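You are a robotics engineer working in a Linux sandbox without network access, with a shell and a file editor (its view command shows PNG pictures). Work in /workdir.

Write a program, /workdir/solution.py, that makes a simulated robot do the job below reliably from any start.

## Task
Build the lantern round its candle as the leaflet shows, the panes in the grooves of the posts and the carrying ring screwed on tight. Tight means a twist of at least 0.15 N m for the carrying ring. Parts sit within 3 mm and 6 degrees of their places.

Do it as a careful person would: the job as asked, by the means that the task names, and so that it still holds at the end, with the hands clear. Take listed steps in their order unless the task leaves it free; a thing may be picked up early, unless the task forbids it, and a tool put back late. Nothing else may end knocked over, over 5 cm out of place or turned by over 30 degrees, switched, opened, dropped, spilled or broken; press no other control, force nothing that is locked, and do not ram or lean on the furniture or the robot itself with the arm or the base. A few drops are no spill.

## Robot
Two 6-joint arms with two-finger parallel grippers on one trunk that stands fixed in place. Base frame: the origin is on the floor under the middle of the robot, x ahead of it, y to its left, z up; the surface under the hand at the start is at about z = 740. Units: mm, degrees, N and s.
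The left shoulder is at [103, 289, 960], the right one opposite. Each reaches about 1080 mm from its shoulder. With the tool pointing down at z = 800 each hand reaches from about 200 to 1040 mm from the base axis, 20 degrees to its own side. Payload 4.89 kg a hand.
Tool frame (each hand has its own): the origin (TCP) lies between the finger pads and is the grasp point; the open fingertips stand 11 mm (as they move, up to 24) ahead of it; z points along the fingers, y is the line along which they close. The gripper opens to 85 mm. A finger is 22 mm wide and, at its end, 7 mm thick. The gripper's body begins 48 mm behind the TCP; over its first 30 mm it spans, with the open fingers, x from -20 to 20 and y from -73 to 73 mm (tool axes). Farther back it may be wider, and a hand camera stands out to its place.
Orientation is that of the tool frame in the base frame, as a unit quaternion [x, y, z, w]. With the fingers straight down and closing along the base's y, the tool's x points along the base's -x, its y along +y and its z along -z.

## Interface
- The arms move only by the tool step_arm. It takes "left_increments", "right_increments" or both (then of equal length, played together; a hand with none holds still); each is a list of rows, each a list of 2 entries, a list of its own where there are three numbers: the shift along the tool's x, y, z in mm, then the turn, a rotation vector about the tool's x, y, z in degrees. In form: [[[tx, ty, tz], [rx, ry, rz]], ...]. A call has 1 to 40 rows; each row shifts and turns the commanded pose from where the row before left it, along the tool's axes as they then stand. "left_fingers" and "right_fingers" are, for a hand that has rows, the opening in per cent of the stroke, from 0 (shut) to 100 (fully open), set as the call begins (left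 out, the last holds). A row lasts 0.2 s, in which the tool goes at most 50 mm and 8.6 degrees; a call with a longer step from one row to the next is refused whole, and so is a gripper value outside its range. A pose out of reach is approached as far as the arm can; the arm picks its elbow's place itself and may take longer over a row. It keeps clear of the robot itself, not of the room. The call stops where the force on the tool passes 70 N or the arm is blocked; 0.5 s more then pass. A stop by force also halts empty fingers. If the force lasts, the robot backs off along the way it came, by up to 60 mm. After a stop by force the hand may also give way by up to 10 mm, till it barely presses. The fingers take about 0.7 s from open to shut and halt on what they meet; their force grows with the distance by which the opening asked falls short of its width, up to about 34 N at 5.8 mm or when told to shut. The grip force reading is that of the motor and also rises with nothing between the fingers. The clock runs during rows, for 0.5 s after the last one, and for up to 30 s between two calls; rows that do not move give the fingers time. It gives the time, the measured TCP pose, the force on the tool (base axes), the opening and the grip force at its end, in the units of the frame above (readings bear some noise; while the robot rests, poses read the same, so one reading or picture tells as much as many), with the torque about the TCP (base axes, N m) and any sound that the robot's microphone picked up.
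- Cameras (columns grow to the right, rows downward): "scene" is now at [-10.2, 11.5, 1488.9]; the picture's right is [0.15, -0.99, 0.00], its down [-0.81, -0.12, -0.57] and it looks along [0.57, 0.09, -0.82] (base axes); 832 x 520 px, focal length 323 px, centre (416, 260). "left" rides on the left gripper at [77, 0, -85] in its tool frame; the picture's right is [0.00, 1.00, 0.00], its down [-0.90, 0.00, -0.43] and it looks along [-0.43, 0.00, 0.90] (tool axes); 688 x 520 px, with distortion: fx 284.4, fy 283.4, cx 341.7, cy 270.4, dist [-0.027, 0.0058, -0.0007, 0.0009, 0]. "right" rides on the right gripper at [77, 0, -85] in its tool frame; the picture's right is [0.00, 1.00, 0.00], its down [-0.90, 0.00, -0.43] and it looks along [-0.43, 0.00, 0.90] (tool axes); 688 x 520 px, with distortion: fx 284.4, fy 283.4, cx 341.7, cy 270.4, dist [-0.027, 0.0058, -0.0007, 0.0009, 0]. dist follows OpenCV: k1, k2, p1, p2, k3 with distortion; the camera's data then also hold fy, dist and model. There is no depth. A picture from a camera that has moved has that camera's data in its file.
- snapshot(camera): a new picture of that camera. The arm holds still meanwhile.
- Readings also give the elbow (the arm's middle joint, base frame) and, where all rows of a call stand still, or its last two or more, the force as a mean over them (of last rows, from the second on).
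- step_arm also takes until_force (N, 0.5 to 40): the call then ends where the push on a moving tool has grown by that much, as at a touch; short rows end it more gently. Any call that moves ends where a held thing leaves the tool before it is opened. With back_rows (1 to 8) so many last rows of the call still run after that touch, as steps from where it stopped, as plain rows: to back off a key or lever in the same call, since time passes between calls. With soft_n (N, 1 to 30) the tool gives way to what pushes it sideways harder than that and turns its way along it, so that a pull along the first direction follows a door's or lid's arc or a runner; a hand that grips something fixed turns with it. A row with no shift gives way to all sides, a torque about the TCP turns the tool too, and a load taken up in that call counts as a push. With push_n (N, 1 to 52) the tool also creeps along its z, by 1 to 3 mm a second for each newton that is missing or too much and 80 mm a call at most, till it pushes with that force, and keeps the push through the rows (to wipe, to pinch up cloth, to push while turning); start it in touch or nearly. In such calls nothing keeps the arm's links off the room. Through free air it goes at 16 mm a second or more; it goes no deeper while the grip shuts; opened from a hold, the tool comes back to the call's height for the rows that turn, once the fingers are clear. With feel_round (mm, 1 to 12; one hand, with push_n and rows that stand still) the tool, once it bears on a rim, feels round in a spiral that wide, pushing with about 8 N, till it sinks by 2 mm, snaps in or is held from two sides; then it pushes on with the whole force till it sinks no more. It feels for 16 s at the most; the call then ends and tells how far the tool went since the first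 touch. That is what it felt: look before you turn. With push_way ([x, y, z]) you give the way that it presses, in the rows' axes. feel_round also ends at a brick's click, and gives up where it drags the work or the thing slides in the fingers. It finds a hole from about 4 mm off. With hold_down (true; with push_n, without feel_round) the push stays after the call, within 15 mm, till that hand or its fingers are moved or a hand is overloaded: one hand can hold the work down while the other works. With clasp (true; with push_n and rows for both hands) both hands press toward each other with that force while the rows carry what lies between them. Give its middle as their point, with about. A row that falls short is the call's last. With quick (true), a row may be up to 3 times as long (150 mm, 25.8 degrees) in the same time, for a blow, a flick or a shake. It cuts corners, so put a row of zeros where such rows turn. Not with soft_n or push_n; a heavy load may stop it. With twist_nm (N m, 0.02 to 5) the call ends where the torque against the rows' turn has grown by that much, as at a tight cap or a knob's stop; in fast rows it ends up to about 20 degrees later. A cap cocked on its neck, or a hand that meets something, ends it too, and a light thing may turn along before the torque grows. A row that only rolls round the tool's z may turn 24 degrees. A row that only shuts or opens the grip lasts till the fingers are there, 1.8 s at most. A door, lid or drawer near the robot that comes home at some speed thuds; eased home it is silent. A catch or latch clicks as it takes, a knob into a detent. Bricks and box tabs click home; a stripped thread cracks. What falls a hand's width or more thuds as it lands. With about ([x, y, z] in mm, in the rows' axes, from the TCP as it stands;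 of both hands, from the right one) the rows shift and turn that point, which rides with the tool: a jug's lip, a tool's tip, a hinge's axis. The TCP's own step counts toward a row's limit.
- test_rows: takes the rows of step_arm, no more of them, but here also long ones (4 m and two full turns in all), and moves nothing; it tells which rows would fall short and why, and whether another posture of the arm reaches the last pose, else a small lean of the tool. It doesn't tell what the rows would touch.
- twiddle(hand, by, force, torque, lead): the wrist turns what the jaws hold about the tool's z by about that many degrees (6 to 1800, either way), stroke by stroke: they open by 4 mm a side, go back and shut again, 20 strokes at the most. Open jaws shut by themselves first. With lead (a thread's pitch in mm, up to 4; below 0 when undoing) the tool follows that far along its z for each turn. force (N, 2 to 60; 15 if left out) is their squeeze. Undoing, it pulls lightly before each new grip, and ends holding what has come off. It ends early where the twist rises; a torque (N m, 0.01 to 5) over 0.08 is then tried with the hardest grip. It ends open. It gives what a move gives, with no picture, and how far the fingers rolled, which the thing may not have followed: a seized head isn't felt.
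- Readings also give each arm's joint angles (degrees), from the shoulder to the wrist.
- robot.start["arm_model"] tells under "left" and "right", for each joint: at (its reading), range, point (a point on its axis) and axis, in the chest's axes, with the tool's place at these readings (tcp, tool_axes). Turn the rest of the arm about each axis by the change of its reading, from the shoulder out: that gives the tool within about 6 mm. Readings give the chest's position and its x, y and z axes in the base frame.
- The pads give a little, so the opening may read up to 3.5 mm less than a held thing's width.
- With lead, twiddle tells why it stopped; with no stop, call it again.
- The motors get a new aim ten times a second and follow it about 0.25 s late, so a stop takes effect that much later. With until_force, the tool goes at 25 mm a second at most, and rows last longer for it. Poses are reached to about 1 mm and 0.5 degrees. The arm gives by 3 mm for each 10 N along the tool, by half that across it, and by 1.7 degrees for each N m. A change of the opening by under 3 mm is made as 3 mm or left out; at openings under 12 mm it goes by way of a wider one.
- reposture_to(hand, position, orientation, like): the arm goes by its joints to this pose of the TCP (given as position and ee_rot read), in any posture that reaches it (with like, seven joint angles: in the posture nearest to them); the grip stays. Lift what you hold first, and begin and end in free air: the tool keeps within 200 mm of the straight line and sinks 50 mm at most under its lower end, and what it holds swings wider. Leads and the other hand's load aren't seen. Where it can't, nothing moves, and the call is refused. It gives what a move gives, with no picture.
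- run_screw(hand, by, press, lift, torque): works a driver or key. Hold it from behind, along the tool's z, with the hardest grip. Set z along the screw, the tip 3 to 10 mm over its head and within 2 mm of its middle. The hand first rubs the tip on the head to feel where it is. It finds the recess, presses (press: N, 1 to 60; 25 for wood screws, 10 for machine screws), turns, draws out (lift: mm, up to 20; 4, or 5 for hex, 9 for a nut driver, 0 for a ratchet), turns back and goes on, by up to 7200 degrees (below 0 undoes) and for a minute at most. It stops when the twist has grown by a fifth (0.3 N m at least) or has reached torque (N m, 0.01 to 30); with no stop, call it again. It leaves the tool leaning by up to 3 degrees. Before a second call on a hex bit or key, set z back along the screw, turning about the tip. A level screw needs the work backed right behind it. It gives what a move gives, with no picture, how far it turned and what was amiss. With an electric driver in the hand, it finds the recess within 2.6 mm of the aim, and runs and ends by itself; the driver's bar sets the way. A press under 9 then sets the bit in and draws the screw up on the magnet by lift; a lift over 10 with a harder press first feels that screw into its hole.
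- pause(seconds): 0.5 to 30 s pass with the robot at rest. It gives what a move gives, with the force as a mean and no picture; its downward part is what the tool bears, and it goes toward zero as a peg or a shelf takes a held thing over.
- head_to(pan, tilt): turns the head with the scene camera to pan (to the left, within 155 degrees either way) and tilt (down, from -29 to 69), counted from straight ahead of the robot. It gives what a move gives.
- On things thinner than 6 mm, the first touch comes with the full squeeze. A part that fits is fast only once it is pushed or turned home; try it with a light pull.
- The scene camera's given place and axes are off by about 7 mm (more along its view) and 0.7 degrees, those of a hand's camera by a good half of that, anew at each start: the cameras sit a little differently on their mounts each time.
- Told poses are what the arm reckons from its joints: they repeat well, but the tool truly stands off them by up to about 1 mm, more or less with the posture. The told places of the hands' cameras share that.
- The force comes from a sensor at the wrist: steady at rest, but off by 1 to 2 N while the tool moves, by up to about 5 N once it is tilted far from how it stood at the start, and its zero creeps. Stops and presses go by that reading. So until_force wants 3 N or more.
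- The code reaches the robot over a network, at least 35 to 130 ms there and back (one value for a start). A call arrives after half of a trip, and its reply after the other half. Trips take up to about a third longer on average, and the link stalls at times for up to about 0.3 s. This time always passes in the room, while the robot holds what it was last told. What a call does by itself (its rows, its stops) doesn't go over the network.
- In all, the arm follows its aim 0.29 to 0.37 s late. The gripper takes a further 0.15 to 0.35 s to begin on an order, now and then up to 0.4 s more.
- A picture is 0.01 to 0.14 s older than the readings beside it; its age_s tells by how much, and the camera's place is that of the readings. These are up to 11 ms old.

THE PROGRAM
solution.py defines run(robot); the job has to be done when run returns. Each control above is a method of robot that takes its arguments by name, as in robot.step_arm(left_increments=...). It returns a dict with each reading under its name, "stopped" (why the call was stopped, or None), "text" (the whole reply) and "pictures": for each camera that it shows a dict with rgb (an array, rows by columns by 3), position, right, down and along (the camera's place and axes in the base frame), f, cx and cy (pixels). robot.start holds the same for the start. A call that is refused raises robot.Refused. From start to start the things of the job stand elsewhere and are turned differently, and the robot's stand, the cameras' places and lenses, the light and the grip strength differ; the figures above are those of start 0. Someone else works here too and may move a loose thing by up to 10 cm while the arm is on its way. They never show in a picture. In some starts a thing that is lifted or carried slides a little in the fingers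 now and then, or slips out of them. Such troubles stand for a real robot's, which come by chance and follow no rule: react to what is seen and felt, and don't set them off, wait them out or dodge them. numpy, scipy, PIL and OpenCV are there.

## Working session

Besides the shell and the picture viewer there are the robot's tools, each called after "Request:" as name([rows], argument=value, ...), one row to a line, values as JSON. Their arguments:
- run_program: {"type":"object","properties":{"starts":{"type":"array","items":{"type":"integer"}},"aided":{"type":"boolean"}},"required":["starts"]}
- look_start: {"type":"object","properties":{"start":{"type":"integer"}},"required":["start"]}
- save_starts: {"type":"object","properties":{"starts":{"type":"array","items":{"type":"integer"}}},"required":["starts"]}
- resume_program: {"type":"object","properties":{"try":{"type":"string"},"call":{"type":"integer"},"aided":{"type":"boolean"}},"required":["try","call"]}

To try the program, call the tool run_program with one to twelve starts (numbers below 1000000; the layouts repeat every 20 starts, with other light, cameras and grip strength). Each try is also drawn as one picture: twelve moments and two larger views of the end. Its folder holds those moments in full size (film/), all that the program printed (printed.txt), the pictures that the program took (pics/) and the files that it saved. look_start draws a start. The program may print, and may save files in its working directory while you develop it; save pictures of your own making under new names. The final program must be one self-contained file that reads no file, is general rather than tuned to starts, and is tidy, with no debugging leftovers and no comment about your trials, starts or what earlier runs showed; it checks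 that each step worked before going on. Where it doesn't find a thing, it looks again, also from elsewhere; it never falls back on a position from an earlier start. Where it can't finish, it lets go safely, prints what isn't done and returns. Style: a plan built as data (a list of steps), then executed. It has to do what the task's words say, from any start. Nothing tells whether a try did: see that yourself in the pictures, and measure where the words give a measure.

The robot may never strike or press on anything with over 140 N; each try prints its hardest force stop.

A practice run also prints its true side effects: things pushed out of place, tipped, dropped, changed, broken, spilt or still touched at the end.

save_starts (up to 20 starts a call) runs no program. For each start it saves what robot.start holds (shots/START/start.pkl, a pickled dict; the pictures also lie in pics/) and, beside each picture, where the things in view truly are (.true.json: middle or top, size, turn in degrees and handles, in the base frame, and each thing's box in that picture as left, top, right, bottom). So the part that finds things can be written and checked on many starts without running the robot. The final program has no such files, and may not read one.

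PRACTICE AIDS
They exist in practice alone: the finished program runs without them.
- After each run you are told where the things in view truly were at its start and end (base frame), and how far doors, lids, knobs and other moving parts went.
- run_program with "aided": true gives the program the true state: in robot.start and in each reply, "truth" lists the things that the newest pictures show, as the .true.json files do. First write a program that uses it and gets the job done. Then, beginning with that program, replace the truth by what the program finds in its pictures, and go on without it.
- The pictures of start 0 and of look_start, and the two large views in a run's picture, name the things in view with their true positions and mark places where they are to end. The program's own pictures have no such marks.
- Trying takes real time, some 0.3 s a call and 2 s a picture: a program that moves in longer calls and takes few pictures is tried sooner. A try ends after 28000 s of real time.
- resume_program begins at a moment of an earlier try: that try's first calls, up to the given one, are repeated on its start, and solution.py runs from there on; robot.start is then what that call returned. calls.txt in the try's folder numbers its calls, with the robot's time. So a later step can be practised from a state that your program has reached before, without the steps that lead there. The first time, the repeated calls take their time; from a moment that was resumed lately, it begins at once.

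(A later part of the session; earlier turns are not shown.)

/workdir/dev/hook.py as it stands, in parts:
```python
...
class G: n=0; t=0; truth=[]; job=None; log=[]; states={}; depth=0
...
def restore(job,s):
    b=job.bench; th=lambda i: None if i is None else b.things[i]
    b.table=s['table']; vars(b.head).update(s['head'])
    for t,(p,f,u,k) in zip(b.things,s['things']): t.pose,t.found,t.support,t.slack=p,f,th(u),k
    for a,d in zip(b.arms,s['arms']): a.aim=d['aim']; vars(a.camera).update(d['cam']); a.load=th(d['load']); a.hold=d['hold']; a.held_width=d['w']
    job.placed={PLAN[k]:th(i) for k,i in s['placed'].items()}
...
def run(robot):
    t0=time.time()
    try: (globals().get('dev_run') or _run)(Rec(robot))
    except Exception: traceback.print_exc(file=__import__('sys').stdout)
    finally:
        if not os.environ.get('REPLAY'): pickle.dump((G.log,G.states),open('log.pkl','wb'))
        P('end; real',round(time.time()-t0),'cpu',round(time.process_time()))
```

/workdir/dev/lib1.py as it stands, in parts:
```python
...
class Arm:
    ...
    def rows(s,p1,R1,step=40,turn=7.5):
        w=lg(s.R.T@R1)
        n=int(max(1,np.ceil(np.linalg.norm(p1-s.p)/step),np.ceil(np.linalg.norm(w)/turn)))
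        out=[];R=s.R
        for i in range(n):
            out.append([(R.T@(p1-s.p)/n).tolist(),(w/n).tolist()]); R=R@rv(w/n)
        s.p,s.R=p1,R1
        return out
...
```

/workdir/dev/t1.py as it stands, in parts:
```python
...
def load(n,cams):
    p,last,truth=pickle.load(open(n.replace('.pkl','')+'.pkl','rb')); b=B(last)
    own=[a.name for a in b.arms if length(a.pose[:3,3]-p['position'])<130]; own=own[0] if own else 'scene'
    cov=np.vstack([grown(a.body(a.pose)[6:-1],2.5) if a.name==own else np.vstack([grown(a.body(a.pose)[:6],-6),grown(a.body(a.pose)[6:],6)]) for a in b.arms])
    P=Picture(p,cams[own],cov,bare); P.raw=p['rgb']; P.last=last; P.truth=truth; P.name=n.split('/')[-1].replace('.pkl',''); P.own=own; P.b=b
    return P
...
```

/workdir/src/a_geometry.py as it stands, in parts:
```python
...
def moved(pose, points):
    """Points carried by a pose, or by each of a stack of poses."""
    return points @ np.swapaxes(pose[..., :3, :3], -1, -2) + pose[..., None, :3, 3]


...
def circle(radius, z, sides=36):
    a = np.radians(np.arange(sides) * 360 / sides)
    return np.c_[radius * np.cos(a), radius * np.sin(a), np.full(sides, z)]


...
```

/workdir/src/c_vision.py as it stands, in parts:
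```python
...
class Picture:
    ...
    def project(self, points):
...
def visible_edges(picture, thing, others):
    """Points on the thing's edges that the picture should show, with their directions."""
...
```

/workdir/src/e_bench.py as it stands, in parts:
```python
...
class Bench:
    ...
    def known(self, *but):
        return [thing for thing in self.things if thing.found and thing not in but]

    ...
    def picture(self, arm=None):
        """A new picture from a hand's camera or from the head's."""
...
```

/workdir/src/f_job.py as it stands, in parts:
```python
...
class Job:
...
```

```bash
cd /workdir; cat src/d_motion.py src/e_bench.py
```

```text
# ---------------------------------------------------------------- the arms

STROKE = 85.0
CAMERA = shift(77, 0, -85) @ turn(y=-25.5) @ turn(z=90)
UPPER_ARM, FOREARM, WRIST_OFFSET, WRIST_LINK, HAND_LENGTH = 425.0, 392.2, 134.0, 99.7, 242.0
STILL = [[0.0, 0.0, 0.0], [0.0, 0.0, 0.0]]


class Slipped(Trouble):
    """The held thing has left the fingers."""


def fingertip(opening):
    """How far the fingertips stand ahead of the TCP."""
    return np.sqrt(57.0 ** 2 - (opening / 2 - 5.5) ** 2) - 33.0


def hand_boxes(opening):
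    """The gripper in the tool frame; the last box is its camera."""
    inner, tip = opening / 2, fingertip(opening)
    knuckle = np.array([0, inner + 19, tip - 47])
    pivot = np.array([0, 50 + opening / 12, -66 - opening / 4])
    finger = np.array([box((-11, 11), (inner, inner + 7.5), (tip - 38, tip)),
                       box((-14, 14), (inner + 2, inner + 15), (tip - 52, tip - 29)),
                       beam(knuckle, pivot, np.array([1.0, 0, 0]), 25, 39)])
    return np.array([*finger, *turn(z=180) @ finger, centred(40, 84, (-80, -54)),
                     centred(76, 84, (-145, -72)), box((30, 102), (-23, 23), (-130, -70))])


def swept(start, end, fractions, extra_turns=0):
    """Poses between two tool poses; the roll round the tool may take the long way."""
    relative = inverse(start) @ end
    lean = unit(np.cross(UP, relative[:3, 2])) * angle(UP, relative[:3, 2])
    roll = heading((turn(*-lean) @ relative)[:3, 0]) + 360 * extra_turns
    poses = np.array([start @ turn(*lean * f) @ turn(z=roll * f) for f in fractions])
    poses[:, :3, 3] = start[:3, 3] + np.outer(fractions, end[:3, 3] - start[:3, 3])
    return poses


def eased(rows):
    """Fractions of a move that takes at least so many rows, gentle at both ends."""
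    count = int(np.ceil(rows)) + 2
    paces = np.minimum(3, np.minimum(np.arange(1, count + 1), np.arange(count, 0, -1)))
    return np.cumsum(paces) / paces.sum()


class Arm:
    def __init__(self, bench, name):
        self.bench, self.name, self.camera = bench, name, Camera()
        self.side = 1 if name == 'left' else -1
        model = bench.robot.start['arm_model'][name]
        self.shoulder = np.add(model['point'][0], bench.readings['chest position'])
        self.aim = self.pose
        self.load = self.hold = self.held_width = self.post = None

    def reading(self, key):
        return np.array(self.bench.readings[f'{self.name}_{key}'], float)

    @property
    def pose(self):
        pose = shift(*self.reading('position'))
        pose[:3, :3] = Rotation.from_quat(self.reading('ee_rot')).as_matrix()
        return pose

    @property
    def opening(self):
        return float(np.clip(self.reading('opening'), 0, STROKE))

    @property
    def other(self):
        return next(arm for arm in self.bench.arms if arm is not self)

    def posture(self, poses):
        """For tool poses: whether each is within easy reach, the last joint, the links' boxes."""
        x, z = poses[..., :3, 0], poses[..., :3, 2]
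        wrist = poses[..., :3, 3] - HAND_LENGTH * z
        out = wrist - self.shoulder
        radius = np.maximum(length(out[..., :2]), WRIST_OFFSET)
        swing = np.arctan2(out[..., 1], out[..., 0]) + self.side * np.arcsin(WRIST_OFFSET / radius)
        ahead = np.stack([np.cos(swing), np.sin(swing), 0 * swing], -1)
        normal = np.cross(UP, ahead)
        inward = -self.side * normal
        link = unit(np.cross(z, normal))
        bend = wrist - WRIST_LINK * link
        far, high = ((bend - self.shoulder) * ahead).sum(-1), bend[..., 2] - self.shoulder[2]
        fold = np.arccos(np.clip((far ** 2 + high ** 2 - UPPER_ARM ** 2 - FOREARM ** 2)
                                 / (2 * UPPER_ARM * FOREARM), -1, 1))
        lift = np.arctan2(far, high) - np.arctan2(FOREARM * np.sin(fold), UPPER_ARM + FOREARM * np.cos(fold))
        droop = np.degrees(lift + fold - np.arctan2(-link[..., 2], (link * ahead).sum(-1)))
        roll = np.degrees(np.arctan2((np.cross(x, link) * z).sum(-1), -(x * link).sum(-1)))
        easy = ((radius > 230) & (np.abs(np.degrees(fold) - 85) < 69) & (np.abs(droop - 105) < 115)
                & (np.abs((z * normal).sum(-1)) < 0.94) & (np.abs(roll) < 170))
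        elbow = self.shoulder + UPPER_ARM * (np.sin(lift)[..., None] * ahead + np.cos(lift)[..., None] * UP)
        links = [beam(self.shoulder + 138 * inward, elbow + 138 * inward, normal, 120),
                 beam(elbow - 70 * inward, elbow + 210 * inward, ahead, 125),
                 beam(elbow + 7 * inward, bend - 127 * inward, normal, 100),
                 beam(bend - 185 * inward, bend, link, 90),
                 beam(bend - 60 * link, wrist, normal, 86),
                 beam(wrist - 60 * z, wrist + 100 * z, link, 80)]
        return easy, roll, np.stack(links, -3)

    def body(self, poses, opening=None):
        """Boxes round the arm and hand at these tool poses."""
        hand = poses[..., None, :, :] @ hand_boxes(self.opening if opening is None else opening)
        return np.concatenate([self.posture(poses)[2], hand], -3)

    def room(self, poses, opening=None, load=None, ignore=(), keep_off=()):
        """The clearance of the arm at each pose, with boxes that it carries; -99 out of reach."""
        easy = self.posture(poses)[0]
        gaps = np.full(len(poses), -99.0)
        if easy.any():
            movers = self.body(poses[easy], opening)
            if load is not None:
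                movers = np.concatenate([movers, poses[easy, None] @ load], 1)
            gaps[easy] = clearance(movers, np.vstack([self.bench.obstacles(self, ignore), *keep_off]))
        return gaps

    # ---- moving

    def follow(self, path, opening=None, rest=0, **guard):
        """Plays tool poses as rows; tells whether the guard ended them."""
        steps = inverse(np.array([self.aim, *path[:-1]])) @ path
        rows = [[step[:3, 3].tolist(), rotation_vector(step).tolist()] for step in steps] + [STILL] * rest
        if opening is not None:
            guard[f'{self.name}_fingers'] = float(np.clip(100 * opening / STROKE, 0, 100))
        guarded = 'until_force' in guard or 'twist_nm' in guard
        begin, stopped = self.aim, None
        while rows and not stopped:
            stopped = self.bench.call('step_arm', **{f'{self.name}_increments': rows[:40]}, **guard)['stopped']
            rows = rows[40:]
        self.aim = self.nearest(begin, path[-1]) if stopped and guarded else path[-1]
        error = inverse(self.aim) @ self.pose
        astray = max(length(error[:3, 3]) / 3.5, length(rotation_vector(error)) / 2)
        if astray > 1 or (stopped and not guarded):
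            self.aim = self.pose
        self.check_load(stopped)
        if stopped and not guarded:
            raise Trouble(f'the {self.name} arm was stopped: {stopped}')
        if astray > 3:
            raise Trouble(f'the {self.name} arm fell short of its aim')
        return bool(stopped)

    def nearest(self, begin, end):
        """Where the aim stays on a straight move that was ended early."""
        way = end[:3, 3] - begin[:3, 3]
        if length(rotation_vector(inverse(begin) @ end)) > 2:
            return self.pose
        done = (self.pose[:3, 3] - begin[:3, 3]) @ way / max(way @ way, 1e-9)
        return swept(begin, end, [done])[0]

    def check_load(self, stopped):
        if self.load is None:
            return
        self.load.pose = self.pose @ self.hold
        if 'left the tool' in (stopped or '') or self.opening < self.held_width - 3:
            lost, self.load, self.aim = self.load, None, self.pose
            raise Slipped(f'the {lost.name} slipped out of the fingers')

    def leg(self, start, end, pace):
        """A straight move at pace mm a row, rolling the way that the last joint allows."""
        for extra_turns in (0, 1, -1):
            coarse = swept(start, end, np.linspace(0, 1, 9), extra_turns)
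            if np.abs(np.diff(self.posture(coarse)[1])).max() < 120:
                break
        turned = length(rotation_vector(inverse(coarse[:-1]) @ coarse[1:])).sum()
        rows = max(length(end[:3, 3] - start[:3, 3]) / pace, turned / 8.0)
        return swept(start, end, eased(rows), extra_turns)

    def line(self, goal, pace=15.0, opening=None, rest=0):
        self.follow(self.leg(self.aim, goal, pace), opening, rest)

    def feel(self, goal, force, pace=3.0):
        """Moves straight toward goal till the push grows by force; tells whether it did."""
        rows = int(length(goal[:3, 3] - self.aim[:3, 3]) / pace) + 1
        return self.follow(swept(self.aim, goal, np.arange(1, rows + 1) / rows), until_force=force)

    def grip(self, opening):
        self.follow(self.aim[None], opening)

    def route(self, goal, opening=None, pace=40.0):
        """The shortest clear way to goal among straight ones with a few corners."""
        start = self.aim
        load = None if self.load is None else self.hold @ self.load.shape.boxes
        opening = max(self.opening, opening or 0)
        ends = np.array([start, goal])
        snug = np.minimum(self.room(ends, opening, load), 8) - 1
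        for corners_ in detours(start, goal):
            path = np.vstack([self.leg(a, b, pace) for a, b in itertools.pairwise([start, *corners_, goal])])
            from_ends = length(path[:, None, :3, 3] - ends[:, :3, 3])
            needed = np.minimum(16, (snug + np.maximum(from_ends - 60, 0) / 6).min(1))
            if all((self.room(poses, opening, load) >= needed[some]).all() for some, poses in strides(path)):
                return path
        raise Trouble(f'the {self.name} arm finds no clear way')

    def travel(self, goal, opening=None):
        self.follow(self.route(goal, opening, 40.0 if self.load is None else 25.0), opening, rest=1)
        self.aim = swept(self.aim, self.pose, [0.25])[0]
        if length(self.aim[:3, 3] - goal[:3, 3]) > 1.5:
            self.line(goal, rest=1)

    def settle(self, goal, spot):
        """Goes to goal and trims the aim till the spot of the tool frame stands where it should."""
        self.line(goal, 8.0)
        for _ in range(3):
            error = (moved(goal, spot[None]) - moved(self.pose, spot[None]))[0]
            if np.abs(error[:2]).max() < 0.55:
                break
            self.follow((shift(*error) @ self.aim)[None])

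    def park(self):
        spot = shift(400, 520 * self.side, 1120) @ DOWN
        if length(self.aim[:3, 3] - spot[:3, 3]) > 5:
            self.travel(spot, STROKE if self.load is None else None)


def strides(path):
    """Parts of a path to check: a few poses first, then all, then those half way between."""
    yield slice(2, None, 5), path[2::5]
    yield slice(None), path
    yield slice(1, None), np.array([swept(a, b, [0.5])[0] for a, b in itertools.pairwise(path)])


def detours(start, goal):
    """Lists of corner poses between start and goal, the short and low ones first."""
    def at_height(pose, z):
        return [shift(z=z - pose[2, 3]) @ pose] if z > pose[2, 3] + 5 else []

    def cost(corners_):
        points = np.array([pose[:3, 3] for pose in (start, *corners_, goal)])
        return length(np.diff(points, axis=0)).sum() + 25 * len(corners_)

    heights = sorted({start[2, 3] + rise for rise in (0, 25, 60, 110, 170, 250, 340)}
                     | {goal[2, 3] + rise for rise in (0, 25, 60, 110)})
    ways = [[]] + [at_height(start, z) + at_height(goal, z) for z in heights]
    for z in RANDOM.choice(heights, 150):
        corner = (start, goal)[RANDOM.integers(2)].copy()
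        mix = RANDOM.uniform(-0.1, 1.1)
        corner[:2, 3] = mix * start[:2, 3] + (1 - mix) * goal[:2, 3] + RANDOM.normal(0, 80, 2)
        corner[2, 3] = z
        ways.append(at_height(start, z) + [corner] + at_height(goal, z))
    return sorted(ways, key=cost)


# ---------------------------------------------------------------- the bench: what is where

class Bench:
    def __init__(self, robot):
        self.robot, self.readings = robot, robot.start
        self.arms = [Arm(self, 'left'), Arm(self, 'right')]
        self.head = Camera()
        self.table = box((400, 1000), (-600, 600), (715, 740))
        self.base = Thing('base', BASE)
        posts, panes = Thing('post holder', POST_HOLDER), Thing('pane holder', PANE_HOLDER)
        self.things = [
            Thing('leaflet', LEAFLET, slack=(10, 10, 1, 0.5, 0.5, 4)), posts, panes, self.base,
            Thing('roof', ROOF), Thing('candle', CANDLE), Thing('vent hood', HOOD), Thing('carrying ring', RING),
            *[Thing('post', POST, shift(x, 0, 16), support=posts, slack=SLOTTED) for x in POST_SLOTS],
            *[Thing('pane', PANE, shift(0, y, 8), support=panes, slack=SLOTTED) for y in PANE_SLOTS]]

    def call(self, control, **arguments):
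        try:
            reply = getattr(self.robot, control)(**arguments)
        except self.robot.Refused as refusal:
            raise Trouble(f'{control} was refused: {refusal}') from None
        if 'left_position' in reply:
            self.readings = reply
        return reply

    @property
    def level(self):
        return self.table[2, 3] + self.table[2, 2]

    def known(self, *but):
        return [thing for thing in self.things if thing.found and thing not in but]

    def riders(self, thing):
        """What stands in or on a thing."""
        on_it = [other for other in self.things if other.support is thing]
        return on_it + [rider for other in on_it for rider in self.riders(other)]

    def obstacles(self, arm, ignore=()):
        low, high = corners(self.table).min(0), corners(self.table).max(0)
        room = [shift(z=-1.5) @ self.table,
                box((high[0] + 40, high[0] + 200), (-1500, 1500), (0, 2000)),
                box((0, 1500), (high[1] + 250, high[1] + 400), (0, 2000)),
                box((low[0], 1500), (-1500, low[1] - 100), (0, 950))]
        things = [grown(thing.boxes, 12 if thing.shape is LEAFLET else 0)
                  for thing in self.known(arm.load, *ignore)]
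        if arm.other not in ignore:
            things.append(grown(arm.other.body(arm.other.pose), 8))
        return np.vstack([room, *things])

    # ---- pictures

    def picture(self, arm=None):
        """A new picture from a hand's camera or from the head's."""
        name = arm.name if arm else 'scene'
        data = self.call('snapshot', camera=name)['pictures'][name]
        covers = []
        for each in self.arms:
            body = each.body(each.pose)
            covers += [grown(body[6:-1], 2.5)] if each is arm else [grown(body[:6], -5), grown(body[6:], 4)]
        return Picture(data, arm.camera if arm else self.head, np.vstack(covers), self.bare_table)

    def bare_table(self, eye):
        spots = moved(self.table, np.c_[RANDOM.uniform(-0.93, 0.93, (3000, 2)), np.ones(3000)])
        for thing in self.known():
            spots = spots[~behind(grown(thing.boxes[:2], 6), eye, spots)]
        return spots

    def viewpoint(self, arm, points, distance, yaw=None, lean=0, subject=(), keep_off=()):
        """A tool pose near the one described from which the camera has the points in sight."""
        yaw = heading(np.cross(arm.aim[:3, 1], UP)) if yaw is None else yaw
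        options = list(itertools.product(range(-180, 180, 20), (-20, 0, 15, 30, 45, 60), (0, 30, 70, 120)))
        poses = np.array([shift(*points.mean(0)) @ turn(z=yaw + swing) @ DOWN @ turn(y=-tilt - 14)
                          @ shift(z=-distance - extra) @ turn(y=14) @ shift(*-CAMERA[:3, 3])
                          for swing, tilt, extra in options])
        costs = np.array([abs(swing) / 2 + 2 * abs(tilt - lean) + extra for swing, tilt, extra in options])
        clear = np.flatnonzero(arm.room(poses, STROKE, keep_off=keep_off) > 22)
        if not len(clear):
            raise Trouble(f'the {arm.name} hand finds no place to look from')
        covers = np.vstack([arm.other.body(arm.other.pose) if not len(keep_off) else keep_off[0],
                            *[thing.boxes for thing in self.known(*subject) if thing.shape is not PANE]])
        best = clear[np.argsort(costs[clear])[:40]]
        hidden = np.array([behind(covers, (pose @ CAMERA)[:3, 3], points).mean() for pose in poses[best]])
        return poses[best[np.argmin(costs[best] + 250 * hidden)]]

    def look(self, arm, thing, distance, yaw=None, lean=0):
        points = moved(thing.pose, thing.shape.skin[0][:40])
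        arm.travel(self.viewpoint(arm, points, distance, yaw, lean, [thing]), STROKE)
        return self.picture(arm)

    # ---- finding and checking

    def move(self, thing, pose):
        """Notes a thing's new pose, and that of whatever it bears."""
        for rider in self.riders(thing):
            rider.pose = pose @ inverse(thing.pose) @ rider.pose
        thing.pose = pose

    def in_view(self, thing, pictures):
        """The share of a thing's near side that the best of the pictures should show."""
        at, normal, _ = (values[:150] for values in thing.shape.skin)
        at, normal = moved(thing.pose, at), normal @ thing.pose[:3, :3].T
        return max(in_sight(picture, at[(normal * (picture.eye - at)).sum(1) > 0], self.known(thing)).mean()
                   for picture in pictures)

    def confirm(self, thing, pictures, reach=4.0):
        """Measures a thing near its known pose; tells whether it is there."""
        trial = replace(thing)
        fit(pictures, [trial], [trial.freedom()], self.known(thing), reach)
        there = min(agreement(pictures, trial, self.known(thing))) > 0.5
        if there and thing.support:
            thing.pose = trial.pose
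        elif there:
            self.move(thing, trial.pose)
        return there

    def locate(self, thing, pictures, tumbled=False):
        """Looks for a thing all over the pictures; tells whether it is found."""
        riders = self.riders(thing)
        shape = together(thing, riders) if riders else thing.shape
        others = self.known(thing, *riders)
        rests = KINDS[shape].rests if shape in KINDS else [UPRIGHT]
        trials = []
        for pose in search(pictures, shape, rests, others, self.table, tumbled):
            slack = TUMBLED if tumbled else LYING if pose[2, 2] < 0.9 else STANDING
            trial = Thing(thing.name, shape, pose, slack=thing.slack if shape is LEAFLET else slack)
            fit(pictures, [trial], [trial.freedom()], others)
            colours, outline = agreement(pictures, trial, others)
            trials.append((colours * outline, min(colours, outline), trial))
        _, worst, trial = max(trials, key=lambda entry: entry[0], default=(0, 0, None))
        if worst < 0.45:
            return False
        self.move(thing, trial.pose)
        thing.slack, thing.support = trial.slack, None
        for each in (thing, *riders):
            each.found = True
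        return True

    def review(self, pictures):
        """Checks every loose thing that the pictures show, and finds those that have moved."""
        for thing in self.known(*[arm.load for arm in self.arms]):
            if not thing.support and self.in_view(thing, pictures) > 0.5 and not self.confirm(thing, pictures):
                self.locate(thing, pictures)

    def sweep(self):
        """Pictures of the whole table: from the head, then from the hands, place by place."""
        for arm in self.arms:
            arm.park()
        yield self.picture()
        for x, y in [(-0.4, -0.2), (-0.4, 0.3), (-0.5, -0.6), (0.3, 0.1), (-0.5, 0.7), (0.3, -0.5), (0.3, 0.6)]:
            arm = self.arms[y < 0]
            arm.other.park()
            spot = moved(self.table, np.array([[x, y, 1.0]]))
            arm.travel(self.viewpoint(arm, spot, 420, 0), STROKE)
            yield self.picture(arm)

    def measure_table(self, picture):
        green = cv2.morphologyEx((picture.materials[GREEN] > 0.6).astype(np.uint8), cv2.MORPH_OPEN, np.ones((7, 7)))
        _, labels, stats, _ = cv2.connectedComponentsWithStats(green)
        if len(stats) < 2:
            raise Trouble('the table is not seen')
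        pixels = np.argwhere(labels == 1 + stats[1:, cv2.CC_STAT_AREA].argmax())[::5, ::-1]
        low, high = np.percentile(picture.on_level(pixels, self.level), (0.05, 99.95), axis=0)
        self.table = box((low[0] + 18, high[0]), (low[1], high[1]), (self.level - 25, self.level))

    def calibrate(self, arm):
        """Finds where a hand's camera truly sits, from views all round the base."""
        base, pictures = self.base, []
        arm.other.park()
        overview = self.look(arm, base, 400, 0)
        self.review([overview])
        for yaw, lean in ((0, 0), (-45, 30), (-100, 0), (-100, 30), (60, 30), (110, 0)):
            pictures.append(self.look(arm, base, 200, yaw * arm.side, lean))
            if len(pictures) == 1 and not (self.confirm(base, pictures) or self.locate(base, pictures)):
                raise Trouble('the base is not where it was seen')
            fit(pictures, [base], [Freedom(base, (4, 4, 2, 0.3, 0.3, 2), base.pose), Freedom(arm.camera, (4, 0.5))],
                self.known(), 9.0)
        fit(pictures, [base], [Freedom(base, (4, 4, 2, 0.2, 0.2, 2), base.pose), Freedom(arm.camera, (6, 1)),
                               *[Freedom(picture, (0.4, 0.05)) for picture in pictures]], self.known(), 2.0)
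        if min(min(agreement([picture], base, self.known())) for picture in pictures) < 0.7:
            arm.camera.pose = np.eye(4)
            raise Trouble(f'the views of the base from the {arm.name} hand disagree')
        self.table = shift(z=base.pose[2, 3] - self.level) @ self.table
        self.review([overview])

    def survey(self):
        """Finds all things, and the true places of the cameras."""
        for arm in self.arms:
            arm.park()
        self.call('head_to', pan=0, tilt=55)
        scene = self.picture()
        self.measure_table(scene)
        loose = [thing for thing in self.things if not thing.support]
        for picture in itertools.chain([scene], self.sweep()):
            if all([thing.found or self.locate(thing, [picture]) for thing in loose]):
                break
        if not self.base.found:
            raise Trouble('the base is not found')
        self.base.pose = self.base.pose @ turn(z=-90 * round(heading(self.base.pose[:3, 0]) / 90))
        for arm in self.arms:
            self.calibrate(arm)
        sure = [thing for thing in self.known() if thing.shape in (BASE, ROOF, CANDLE, POST_HOLDER, HOOD)]
        for reach in (12.0, 3.0):
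            fit([scene], sure, [Freedom(self.head, (7, 0.7))], self.known(), reach)
        self.measure_table(scene)
        for thing in self.known():
            if thing.shape is LEAFLET:
                self.locate(thing, [scene])
```

```bash
cd /workdir; cat src/f_job.py dev/hook.py dev/build.sh
```

```text
# ---------------------------------------------------------------- the job

@dataclass(eq=False)
class Step:
    title: str
    shape: Shape
    seat: Shape          # the part that its place is measured from
    place: np.ndarray
    screwed: bool = False


SIDES = {'right': 180, 'far': -90, 'near': 90, 'left': 0}
PLAN = [
    Step('set the candle in the ring of the base', CANDLE, BASE, shift(z=26)),
    *[Step(f'stand the {name} post in its socket', POST, BASE, shift(x, y, 14))
      for name, x, y in (('far right', 50, -50), ('near right', -50, -50), ('far left', 50, 50), ('near left', -50, 50))],
    *[Step(f'slide the {name} pane down its grooves', PANE, BASE, turn(z=spin) @ shift(0, 50, 26))
      for name, spin in SIDES.items()],
    Step('set the roof on the posts', ROOF, BASE, shift(z=166.5)),
    Step('put the vent hood over the stud', HOOD, ROOF, shift(z=58)),
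    Step('screw the carrying ring on tight', RING, ROOF, shift(z=69), screwed=True),
]
THREAD = 4.0      # how far the ring stands over its place before it is turned
TIGHT = 0.27      # N m
PROBES = [(0, 0), (0, 0)] + [(r * np.cos(a), r * np.sin(a)) for r, n in ((1.4, 4), (2.6, 8))
                             for a in np.arange(n) * 2 * np.pi / n]


@dataclass
class Carry:
    """Which arm takes which part, how, and to what pose."""
    arm: Arm
    part: Thing
    grip: Grip
    goal: np.ndarray

    @property
    def opening(self):
        return min(STROKE, self.grip.width + KINDS[self.part.shape].gape)


class Job:
    def __init__(self, robot):
        self.bench = Bench(robot)
        self.placed = {}

    def seat(self, step):
        return next(thing for thing in self.bench.things if thing.shape is step.seat)

    # ---- choosing how

    def choose(self, part, goals, depth, usable=lambda grip: True):
        """The easiest way to take a part to one of the goals, or None."""
        kind, options = KINDS[part.shape], []
        choices = [grip for grip in kind.grips if usable(grip)]
        tools = part.pose @ np.array([grip.pose for grip in choices])
        for arm in self.bench.arms:
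            costs = (np.array([grip.cost for grip in choices]) + np.abs(arm.posture(tools)[1]) / 4
                     + angle(tools[:, :3, 2], -UP) + length(part.middle - arm.shoulder) / 4)
            hopeful = np.flatnonzero(arm.posture(tools)[0] & (tools[:, 2, 2] < 0.2))
            options += [(costs[k], arm, choices[k]) for k in hopeful]
        best, least = None, np.inf
        for cost, arm, grip in sorted(options, key=lambda option: option[0]):
            if cost > least:
                break
            carry = Carry(arm, part, grip, None)
            take = part.pose @ grip.pose
            gap = self.gap(carry, take[None], [shift(z=-kind.reach)], [])[0]
            if gap < 2:
                continue
            puts = goals @ grip.pose
            gaps = self.gap(carry, puts, [shift(z=-kind.reach)], [shift(z=depth + 14)])
            extra = (length(rotation_vector(inverse(take) @ puts)) / 3 + length(puts[:, :3, 3] - take[:3, 3]) / 4
                     + np.abs(arm.posture(puts)[1]) / 6 + 8 * np.maximum(0, 10 - gaps) + 8 * max(0, 10 - gap))
            extra[gaps < 2] = np.inf
            if cost + extra.min() < least:
                best, least = replace(carry, goal=goals[extra.argmin()]), cost + extra.min()
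        return best

    def gap(self, carry, tools, backs, lifts):
        """The hand's least clearance at each tool pose, shut and open, drawn back and lifted."""
        arm, ignore = carry.arm, [carry.part, carry.arm.other]
        gaps = arm.room(tools, carry.grip.width, ignore=ignore)
        for poses in [tools, *[tools @ back for back in backs], *[lift @ tools for lift in lifts]]:
            fine = gaps > 0
            gaps[fine] = np.minimum(gaps[fine], arm.room(poses[fine], carry.opening, ignore=ignore))
        return gaps

    def watch(self, carry):
        """Sets the free hand where its camera sees the lantern and the part coming in."""
        worker, kind = carry.arm, KINDS[carry.part.shape]
        put, take = carry.goal @ carry.grip.pose, carry.part.pose @ carry.grip.pose
        over = shift(z=kind.depth + 14) @ put
        way = np.array([over, put, put @ shift(z=-kind.reach), take, take @ shift(z=-kind.reach),
                        *swept(shift(z=60) @ take, over, [0.3, 0.6, 0.8])])
        keep_off = grown(worker.body(way, carry.opening), 10)
        entry = carry.goal[:3, 3] + UP * kind.depth
        points = np.vstack([moved(self.bench.base.pose, rectangle(100, 100, z)) for z in (26, 170)]
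                           + [entry + circle(12, 10, 8)])
        watcher = worker.other
        if watcher.post is None or watcher.room(watcher.aim[None], keep_off=keep_off)[0] < 22 \
                or length(watcher.post - watcher.aim[:3, 3]) > 5 or abs(watcher.watched - entry[2]) > 500:
            if clearance(watcher.body(watcher.pose), worker.body(worker.pose)) < 40 or True:
                worker.park()
            spot = self.bench.viewpoint(watcher, points, 330, -90 * watcher.side, 50,
                                        [carry.part, *self.placed.values(), self.bench.base], keep_off)
            watcher.travel(spot, STROKE)
            watcher.post, watcher.watched = watcher.aim[:3, 3], entry[2]

    # ---- taking

    def sight(self, arm, part):
        """Measures a part from where the hand stands; it has to be about where it was."""
        bench, before = self.bench, part.middle
        pictures = [bench.picture(arm)]
        if part.support:
            bench.confirm(part.support, pictures)
        if not bench.confirm(part, pictures) or length(part.middle - before) > 9:
            raise Moved(part)

    def take(self, carry):
        arm, part, grip, kind = carry.arm, carry.part, carry.grip, KINDS[carry.part.shape]
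        back = shift(z=-kind.reach)
        arm.travel(part.pose @ grip.pose @ back, carry.opening)
        self.sight(arm, part)
        tool = part.pose @ grip.pose
        arm.settle(tool @ back, np.array([0, 0, 15.0]))
        try:
            if arm.feel(arm.aim @ inverse(back), 6) and length(arm.pose[:3, 3] - tool[:3, 3]) > 4:
                raise Moved(part)
            seen = inverse(arm.pose) @ part.pose @ grip.pose
            arm.grip(0)
            if abs(arm.opening - grip.width + 0.5) > 2.5:
                raise Moved(part)
        except Trouble:
            arm.grip(carry.opening)
            arm.line(tool @ back)
            raise
        arm.hold = shift(seen[0, 3], 0, seen[2, 3]) @ turn(y=rotation_vector(seen)[1]) @ inverse(grip.pose)
        arm.load, arm.held_width = part, arm.opening
        way = part.pose[:3, 2] * np.sign(part.pose[2, 2]) if part.support else UP
        part.support = None
        arm.line(shift(*30 * way) @ arm.aim, 6.0)

    def let_go(self, carry):
        arm = carry.arm
        arm.load = None
        arm.grip(carry.opening)
        arm.line(arm.aim @ shift(z=-KINDS[carry.part.shape].reach), 12.0)

    # ---- setting in

    def measure_lantern(self, pictures, arm=None):
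        """Measures the parts built so far, and the one that arm holds, against the base."""
        bench = self.bench
        parts = [part for part in self.placed.values() if part.shape in (POST, ROOF)]
        freedoms = [Freedom(picture, (0.8, 0.1)) for picture in pictures]
        freedoms += [Freedom(part, (0.4, 0.4, 0.2, 0.8, 0.8, 1.5) if part.shape is POST else (1.5, 1.5, 0.7, 0.4, 0.4, 1.5),
                             shift(*part.pose[:3, 3])) for part in parts]
        if arm:
            parts.append(arm.load)
            freedoms.append(Freedom(arm.load, (2, 1, 4, 1, 3, 2), arm.pose))
        fit(pictures, [bench.base, *parts], freedoms, bench.known(), 3.5)
        if arm:
            arm.hold = inverse(arm.pose) @ arm.load.pose

    def entry(self, step, goal):
        """A part's pose at its place, shifted to where the posts' tops that guide it stand."""
        goal = self.seat(step).pose @ goal
        if step.shape not in (PANE, ROOF):
            return goal
        posts = [(other.place, post) for other, post in self.placed.items() if other.shape is POST
                 and length((other.place - step.place)[:2, 3]) < 80]
        ideal = np.array([(self.bench.base.pose @ place)[:2, 3] for place, _ in posts])
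        tops = np.array([max(moved(post.pose, np.array([[0, 0, 6.0], [0, 0, 158]])), key=lambda p: p[2])[:2]
                         for _, post in posts])
        a, b = ideal - ideal.mean(0), tops - tops.mean(0)
        twist = np.degrees(np.arctan2((a[:, 0] * b[:, 1] - a[:, 1] * b[:, 0]).sum(), (a * b).sum()))
        return shift(*tops.mean(0)) @ turn(z=twist) @ shift(*-ideal.mean(0)) @ goal

    def set_in(self, step, carry):
        """Lowers the held part into its place; where it meets a rim it is lifted and aimed anew."""
        arm, part, kind, bench = carry.arm, carry.part, KINDS[step.shape], self.bench
        goal = inverse(self.seat(step).pose) @ carry.goal
        foot = part.shape.middle - np.sign(goal[2, 2]) * UP * part.shape.middle[2]
        arm.travel(shift(z=kind.depth + 14) @ carry.goal @ inverse(arm.hold))
        for attempt, offset in enumerate(PROBES):
            if attempt in (0, 1, 6):
                self.measure_lantern([bench.picture(arm), bench.picture(arm.other)], arm)
            tool = shift(*offset) @ self.entry(step, goal) @ inverse(arm.hold)
            arm.settle(shift(z=kind.depth + 5) @ tool, moved(arm.hold, foot[None])[0])
            home = self.seat(step).pose @ goal @ inverse(arm.hold)
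            touched = arm.feel(shift(z=-min(kind.depth, 25) - 9) @ arm.aim, kind.push, 2.0)
            if not touched and kind.depth > 25:
                arm.feel(shift(z=-4) @ home, kind.push + 2, 5.0)
            if arm.pose[2, 3] - home[2, 3] < min(kind.depth * 0.6, 5):
                return
            arm.line(shift(z=tool[2, 3] + kind.depth + 7 - arm.aim[2, 3]) @ arm.aim, 8.0)
        raise Trouble(f'the {part.name} does not go in')

    def stand_up(self, part):
        """Stands a lying part on a free spot of the table."""
        bench = self.bench
        spots = part.middle[:2] + np.vstack([[0, 0], RANDOM.normal(0, 90, (150, 2))])
        spots = np.array([shift(*spot, bench.level) for spot in spots])
        spots = spots[np.abs(moved(inverse(bench.table), spots[:, :3, 3]))[:, :2].max(1) < 0.82]
        others = np.vstack([thing.boxes for thing in bench.known(part)])
        spots = spots[clearance(spots[:, None] @ centred(90, 90, (0, 200)), others) > 10][:40]
        carry = self.choose(part, (spots[:, None] @ np.array(spun(30))).reshape(-1, 4, 4), 10)
        if carry is None:
            raise Trouble(f'the {part.name} cannot be reached where it lies')
        arm = carry.arm
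        arm.other.park()
        self.take(carry)
        arm.travel(shift(z=20) @ carry.goal @ inverse(arm.hold))
        fit([bench.picture(arm)], [part], [Freedom(part, (2, 0.7, 2, 2, 8, 2), arm.pose @ shift(z=15))], bench.known(), 6.0)
        arm.hold = inverse(arm.pose) @ part.pose
        arm.line(shift(z=10) @ carry.goal @ inverse(arm.hold), 8.0)
        arm.feel(shift(z=-18) @ arm.aim, 3.5, 2.0)
        self.let_go(carry)
        part.pose, part.slack = shift(*(part.pose[:2, 3] - carry.goal[:2, 3])) @ carry.goal, STANDING
        self.sight(arm, part)

    def twist(self, arm):
        return -arm.reading('moment')[2]

    def screw(self, carry):
        """Turns the ring down its thread by half turns, then tightens it."""
        arm = carry.arm

        def roll(degrees, pace, sink=0.0, **guard):
            rows = int(abs(degrees) / pace) + 1
            path = [arm.aim @ shift(z=sink * k / rows) @ turn(z=degrees * k / rows) for k in range(1, rows + 1)]
            return arm.follow(np.array(path), **guard)

        arm.load = None
        seated = roll(150 - arm.posture(arm.aim)[1], 12, 1.0, twist_nm=0.08)
        for _ in range(14):
            height = arm.pose[2, 3]
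            arm.grip(48)
            roll(-180 if arm.posture(arm.aim)[1] > 0 else 0, 22)
            loose = self.twist(arm)
            arm.grip(0)
            if seated:
                break
            seated = roll(180, 10, twist_nm=0.08)
        else:
            raise Trouble('the carrying ring does not come tight')
        for _ in range(30):
            roll(3, 1.6, rest=2)
            if abs(self.twist(arm) - loose) > TIGHT:
                return
        raise Trouble('the carrying ring does not come tight')

    # ---- one step

    def check(self, step, part, pictures):
        """Whether the part sits in its place."""
        seat = self.seat(step)
        part.support, part.slack = seat, (1.2, 1.2, 3, 1, 1, 2)
        if not self.bench.confirm(part, pictures, 3.0):
            return False
        ideal = Thing(part.name, part.shape, seat.pose @ step.place)
        lean = angle(part.pose[:3, 2], ideal.pose[:3, 2])
        return length(part.middle - ideal.middle) < 3 and min(lean, 180 - lean) < 5

    def do(self, step):
        bench, kind = self.bench, KINDS[step.shape]
        spare = [thing for thing in bench.things if thing.shape is step.shape and thing not in self.placed.values()]
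        part = min(spare, key=lambda thing: (thing.support is not None, length(thing.middle - bench.base.middle)))
        if not part.found:
            raise Trouble(f'the {part.name} is not found')
        if step.screwed and part.pose[2, 2] < 0.9:
            self.stand_up(part)
        goals = self.seat(step).pose @ step.place @ shift(z=THREAD * step.screwed) @ np.array(kind.alike)
        if step.screwed:
            goals = goals[0] @ np.array(spun(15))
        carry = self.choose(part, goals, kind.depth, lambda grip: not step.screwed or grip.width < 10)
        if carry is None:
            raise Trouble(f'the {part.name} cannot be reached where it lies')
        if step.screwed:
            easy, roll, _ = carry.arm.posture(goals @ carry.grip.pose)
            carry.goal = goals[np.argmin(np.abs(roll + 130))]
        self.watch(carry)
        self.take(carry)
        self.set_in(step, carry)
        if step.screwed:
            self.screw(carry)
        self.let_go(carry)
        pictures = [bench.picture(carry.arm), bench.picture(carry.arm.other)]
        self.measure_lantern(pictures)
        if not self.check(step, part, pictures):
            raise Trouble(f'the {part.name} is not seen in its place')
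        self.placed[step] = part


class Moved(Trouble):
    def __init__(self, part):
        super().__init__(f'the {part.name} is not where it was seen')
        self.part = part


def run(robot):
    job = Job(robot)
    job.bench.survey()
    for step in PLAN:
        try:
            job.do(step)
        except Trouble as trouble:
            print(f'Not done: {step.title}: {trouble}')
            return
    for arm in job.bench.arms:
        arm.park()


# ======== development hooks ========
import pickle, time, traceback, functools, os
np.set_printoptions(suppress=True, precision=1, linewidth=220)
TN={'battery candle':CANDLE,'corner post':POST,'framed pane':PANE,'lantern roof':ROOF,'vent hood':HOOD,'carrying ring':RING,'pane holder':PANE_HOLDER,'post holder':POST_HOLDER,'leaflet':LEAFLET,'lantern base':BASE}
class G: n=0; t=0; truth=[]; job=None; log=[]; states={}; depth=0
def P(*a): print(f'[{G.n:3d} {G.t:5.0f}]'+' '*G.depth,*a,flush=True)
def six(p): return np.r_[p[:3,3],rotation_vector(p)]
def tr(thing):
    T=[t for t in G.truth if TN[t['name']] is thing.shape]
    if not T: return ''
    t=min(T,key=lambda t:length(thing.middle-t['centre'])); return f" true {t['centre']} tilt {t['tilt']} d={thing.middle-t['centre']}"
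class Rec:
    def __init__(s,r): s._r=r; s.start=r.start; s.Refused=r.Refused; G.log.append(('start',None,pack(r.start)))
    def __getattr__(s,name):
        def f(**k):
            G.n+=1
            try: o=getattr(s._r,name)(**k)
            except s.Refused as e: G.log.append((name,None,str(e))); P('REFUSED',e); raise
            if o.get('truth'): G.truth=o['truth']
            G.t=o.get('time_s',G.t); G.log.append((name,k.get('camera'),pack(o)))
            if o.get('stopped') and 'as much as was asked' not in o['stopped']: P('STOP',o['stopped'][:110])
            if o.get('sound') or o.get('sounds'): P('SOUND',o.get('sound') or o.get('sounds'))
            return o
        return f
def pack(o):
    o=dict(o); o['pictures']={c:{**p,'rgb':cv2.imencode('.png',np.asarray(p['rgb']))[1]} for c,p in (o.get('pictures') or {}).items()}; return o
def wrap(cls,name,before=None,after=None):
    f=getattr(cls,name)
    @functools.wraps(f)
    def g(*a,**k):
        if before:
            m=before(*a,**k)
            if m: P(m)
        try: r=f(*a,**k)
        except Trouble as e:
            if not getattr(e,'shown',0): e.shown=1; P(f'!! {name}: {type(e).__name__} {e}')
            raise
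        if after:
            m=after(r,*a,**k)
            if m: P(m)
        return r
    setattr(cls,name,g)
_agree=agreement
def agreement(pictures,thing,others):
    G.agree=_agree(pictures,thing,others); return G.agree
G.agree=(0,0)
AG=lambda: f'{G.agree[0]:.2f}/{G.agree[1]:.2f}'
def state(job):
    b=job.bench; ix=lambda t: None if t is None else b.things.index(t)
    return dict(table=b.table,head=vars(b.head).copy(),things=[(t.pose,t.found,ix(t.support),t.slack) for t in b.things],arms=[dict(aim=a.aim,cam=vars(a.camera).copy(),load=ix(a.load),hold=a.hold,w=a.held_width) for a in b.arms],placed={PLAN.index(s):ix(t) for s,t in job.placed.items()})
def restore(job,s):
    b=job.bench; th=lambda i: None if i is None else b.things[i]
    b.table=s['table']; vars(b.head).update(s['head'])
    for t,(p,f,u,k) in zip(b.things,s['things']): t.pose,t.found,t.support,t.slack=p,f,th(u),k
    for a,d in zip(b.arms,s['arms']): a.aim=d['aim']; vars(a.camera).update(d['cam']); a.load=th(d['load']); a.hold=d['hold']; a.held_width=d['w']
    job.placed={PLAN[k]:th(i) for k,i in s['placed'].items()}
def _b_call(b,control,**k):
    if G.job: G.states[G.n]=state(G.job)
wrap(Bench,'call',_b_call)
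_init=Job.__init__
def _ji(s,robot): _init(s,robot); G.job=s
Job.__init__=_ji
wrap(Bench,'locate',after=lambda r,b,t,pics,*a,**k: f'locate {t.name} {r} {len(pics)}p {a or k or ""} {t.middle} z.z={t.pose[2,2]:.2f}{tr(t)}' if (G.n>8 or not r) else None)
wrap(Bench,'confirm',after=lambda r,b,t,pics,*a,**k: f'confirm {t.name} NO {AG()} {t.middle}{tr(t)}' if not r else f'confirm {t.name} weak {AG()}' if min(G.agree)<.62 else None)
wrap(Bench,'calibrate',after=lambda r,b,a: f'cal {a.name} {np.round(six(a.camera.pose),2)} base {six(b.base.pose)}')
wrap(Bench,'survey',after=lambda r,b: f'survey head {six(b.head.pose)} table {corners(b.table).min(0)} {corners(b.table).max(0)} leaflet {six(b.things[0].pose)}')
wrap(Job,'do',before=lambda j,s: f'== {s.title}')
wrap(Job,'sight',after=lambda r,j,a,t: f'sight {AG()} {t.middle} tilt {angle(t.pose[:3,2],UP):.1f}{tr(t)}')
wrap(Job,'take',before=lambda j,c: f'take {c.arm.name} {c.part.name} cost {c.grip.cost:.0f} tool tilt {angle((c.part.pose@c.grip.pose)[:3,2],-UP):.0f}',after=lambda r,j,c: f'held {c.arm.opening} F {c.arm.reading("grip_force")} {six(c.arm.hold@c.grip.pose)}')
def _ml(j,pics,arm=None):
    if arm: G.hold=arm.hold
wrap(Job,'measure_lantern',_ml,lambda r,j,pics,arm=None: f'in hand {six(arm.hold@inverse(G.hold))} ag {np.round(_agree(pics,arm.load,j.bench.known()),2).tolist()} trims {[p.trim[:3,3] for p in pics]}{tr(arm.load)}'.replace('array','') if arm else None)
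wrap(Arm,'feel',after=lambda r,a,goal,force,*x,**k: f'feel {"touch" if r else "free"} z {a.pose[2,3]} left {length(goal[:3,3]-a.pose[:3,3]):.1f} F {a.reading("wrist_force")}' if r or a.load else None)
wrap(Job,'check',after=lambda r,j,s,t,pics: f'check {r} {AG()} off {t.middle-Thing("",t.shape,j.seat(s).pose@s.place).middle} tilt {angle(t.pose[:3,2],UP):.1f}{tr(t)}')
wrap(Job,'twist',after=lambda r,j,a: f'twist {r:.2f} roll {a.posture(a.pose)[1]:.0f} z {a.pose[2,3]} o {a.opening}')
for _c,_n in ((Arm,'travel'),(Arm,'line'),(Job,'set_in'),(Job,'screw'),(Job,'stand_up')): wrap(_c,_n)
_run=run
def run(robot):
    t0=time.time()
    try: (globals().get('dev_run') or _run)(Rec(robot))
    except Exception: traceback.print_exc(file=__import__('sys').stdout)
    finally:
        if not os.environ.get('REPLAY'): pickle.dump((G.log,G.states),open('log.pkl','wb'))
        P('end; real',round(time.time()-t0),'cpu',round(time.process_time()))
#!/bin/bash
cd /workdir; if [ "$1" = final ]; then cat src/*.py > solution.py; else cat src/*.py dev/hook.py $@ > solution.py; fi
python3 -c "import ast;ast.parse(open('/workdir/solution.py').read())" && wc -l solution.py
```

```bash
cd /workdir; cat > dev/rp.py <<'EOF'
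"""Offline: rebuild the job at a call of a logged run."""
import os, pickle, glob, sys
os.environ['REPLAY']='1'
src=''.join(open(f).read() for f in sorted(glob.glob('/workdir/src/*.py')))+open('/workdir/dev/hook.py').read()
exec(compile(src,'sol','exec'),globals())
def unpack(o):
    o=dict(o); o['pictures']={c:{**p,'rgb':cv2.imdecode(p['rgb'],cv2.IMREAD_UNCHANGED)} for c,p in (o.get('pictures') or {}).items()}; return o
class Fake:
    class Refused(Exception): pass
    def __init__(s,log,n):
        s.log,s.n=log,n; s.start=unpack(log[0][2])
    def __getattr__(s,name):
        def f(**k):
            s.n+=1; e=s.log[s.n]
            assert e[0]==name,(s.n,e[0],name)
            if e[2].get('truth'): G.truth=e[2]['truth']
            return unpack(e[2])
        return f
_L={}
def logof(run):
    if run not in _L: _L[run]=pickle.load(open(glob.glob(f'/workdir/runs/{run}*/log.pkl')[0],'rb'))
    return _L[run]
def at(run,n):
    """job as it was just before call n+1"""
    log,states=logof(run)
    job=Job(Fake(log,n)); restore(job,states[n]); G.job=None
    job.bench.readings=next(e[2] for e in log[n::-1] if isinstance(e[2],dict) and 'left_position' in e[2])
    return job
def snaps(run): return [(i,e[1]) for i,e in enumerate(logof(run)[0]) if e[0]=='snapshot']
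def pic(run,n,job=None):
    j=at(run,n-1); cam=logof(run)[0][n][1]
    arm={'left':j.bench.arms[0],'right':j.bench.arms[1]}.get(cam)
    return j.bench.picture(arm)
def overlay(p,things,others=(),crop=None,scale=2,reach=None,gain=1.0):
    im=np.clip(p.rgb*gain,0,255).astype(np.uint8)
    if crop is None:
        px=np.vstack([p.project(moved(t.pose,t.shape.points)) for t in things]); lo=np.maximum(px.min(0)-15,0).astype(int); hi=np.minimum(px.max(0)+15,im.shape[1::-1]).astype(int); crop=(*lo,*hi)
    x0,y0,x1,y1=crop; im=cv2.resize(im[y0:y1,x0:x1],None,fx=scale,fy=scale,interpolation=cv2.INTER_CUBIC)
    for t in things:
        e=visible_edges(p,t,others)
        for q,o in zip(p.project(e[0]),e[3]):
            cv2.circle(im,tuple((((q-(x0,y0))+0.5)*scale-0.5).round().astype(int).tolist()),1,(255,0,0) if o else (0,255,255),-1)
    return im
def grid(ims,name,cols=None):
    cols=cols or len(ims); rows=[]
    for k in range(0,len(ims),cols):
        r=ims[k:k+cols]; h=max(i.shape[0] for i in r); rows.append(np.hstack([np.pad(i,((0,h-i.shape[0]),(0,4),(0,0))) for i in r]))
    w=max(r.shape[1] for r in rows); cv2.imwrite(f'/workdir/tmp/{name}.png',np.vstack([np.pad(r,((0,4),(0,w-r.shape[1]),(0,0))) for r in rows])[...,::-1])
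EOF
cat > dev/r1.py <<'EOF'
exec(open('/workdir/dev/rp.py').read())
print(snaps('017'))
n=273
j=at('017',n); b=j.bench; arm=b.arms[0]
pics=[b.picture(arm),b.picture(arm.other)]
ims=[overlay(p,[arm.load],b.known(),scale=s,gain=1.5) for p,s in zip(pics,(3,4))]
ims+=[overlay(p,[],crop=(0,0,688,520),scale=1) for p in pics]
grid(ims,'a',2)
EOF
python3 dev/r1.py
```

```text
[(4, 'scene'), (6, 'left'), (8, 'left'), (10, 'left'), (12, 'left'), (14, 'left'), (16, 'left'), (18, 'left'), (21, 'right'), (23, 'right'), (25, 'right'), (27, 'right'), (29, 'right'), (31, 'right'), (33, 'right'), (36, 'left'), (42, 'left'), (43, 'right'), (48, 'left'), (49, 'right'), (51, 'left'), (58, 'left'), (59, 'right'), (64, 'left'), (65, 'right'), (82, 'left'), (83, 'right'), (106, 'left'), (107, 'right'), (109, 'left'), (115, 'left'), (116, 'right'), (121, 'left'), (122, 'right'), (124, 'left'), (131, 'left'), (132, 'right'), (138, 'left'), (139, 'right'), (160, 'left'), (161, 'right')]Traceback (most recent call last):
  File "/workdir/dev/r1.py", line 4, in <module>
    j=at('017',n); b=j.bench; arm=b.arms[0]
  File "<string>", line 26, in at
KeyError: 273
```

```bash
cd /workdir; sed -i 's/n=273/n=130/; /print(snaps/d' dev/r1.py; python3 dev/r1.py
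```

```text
(no output)
```

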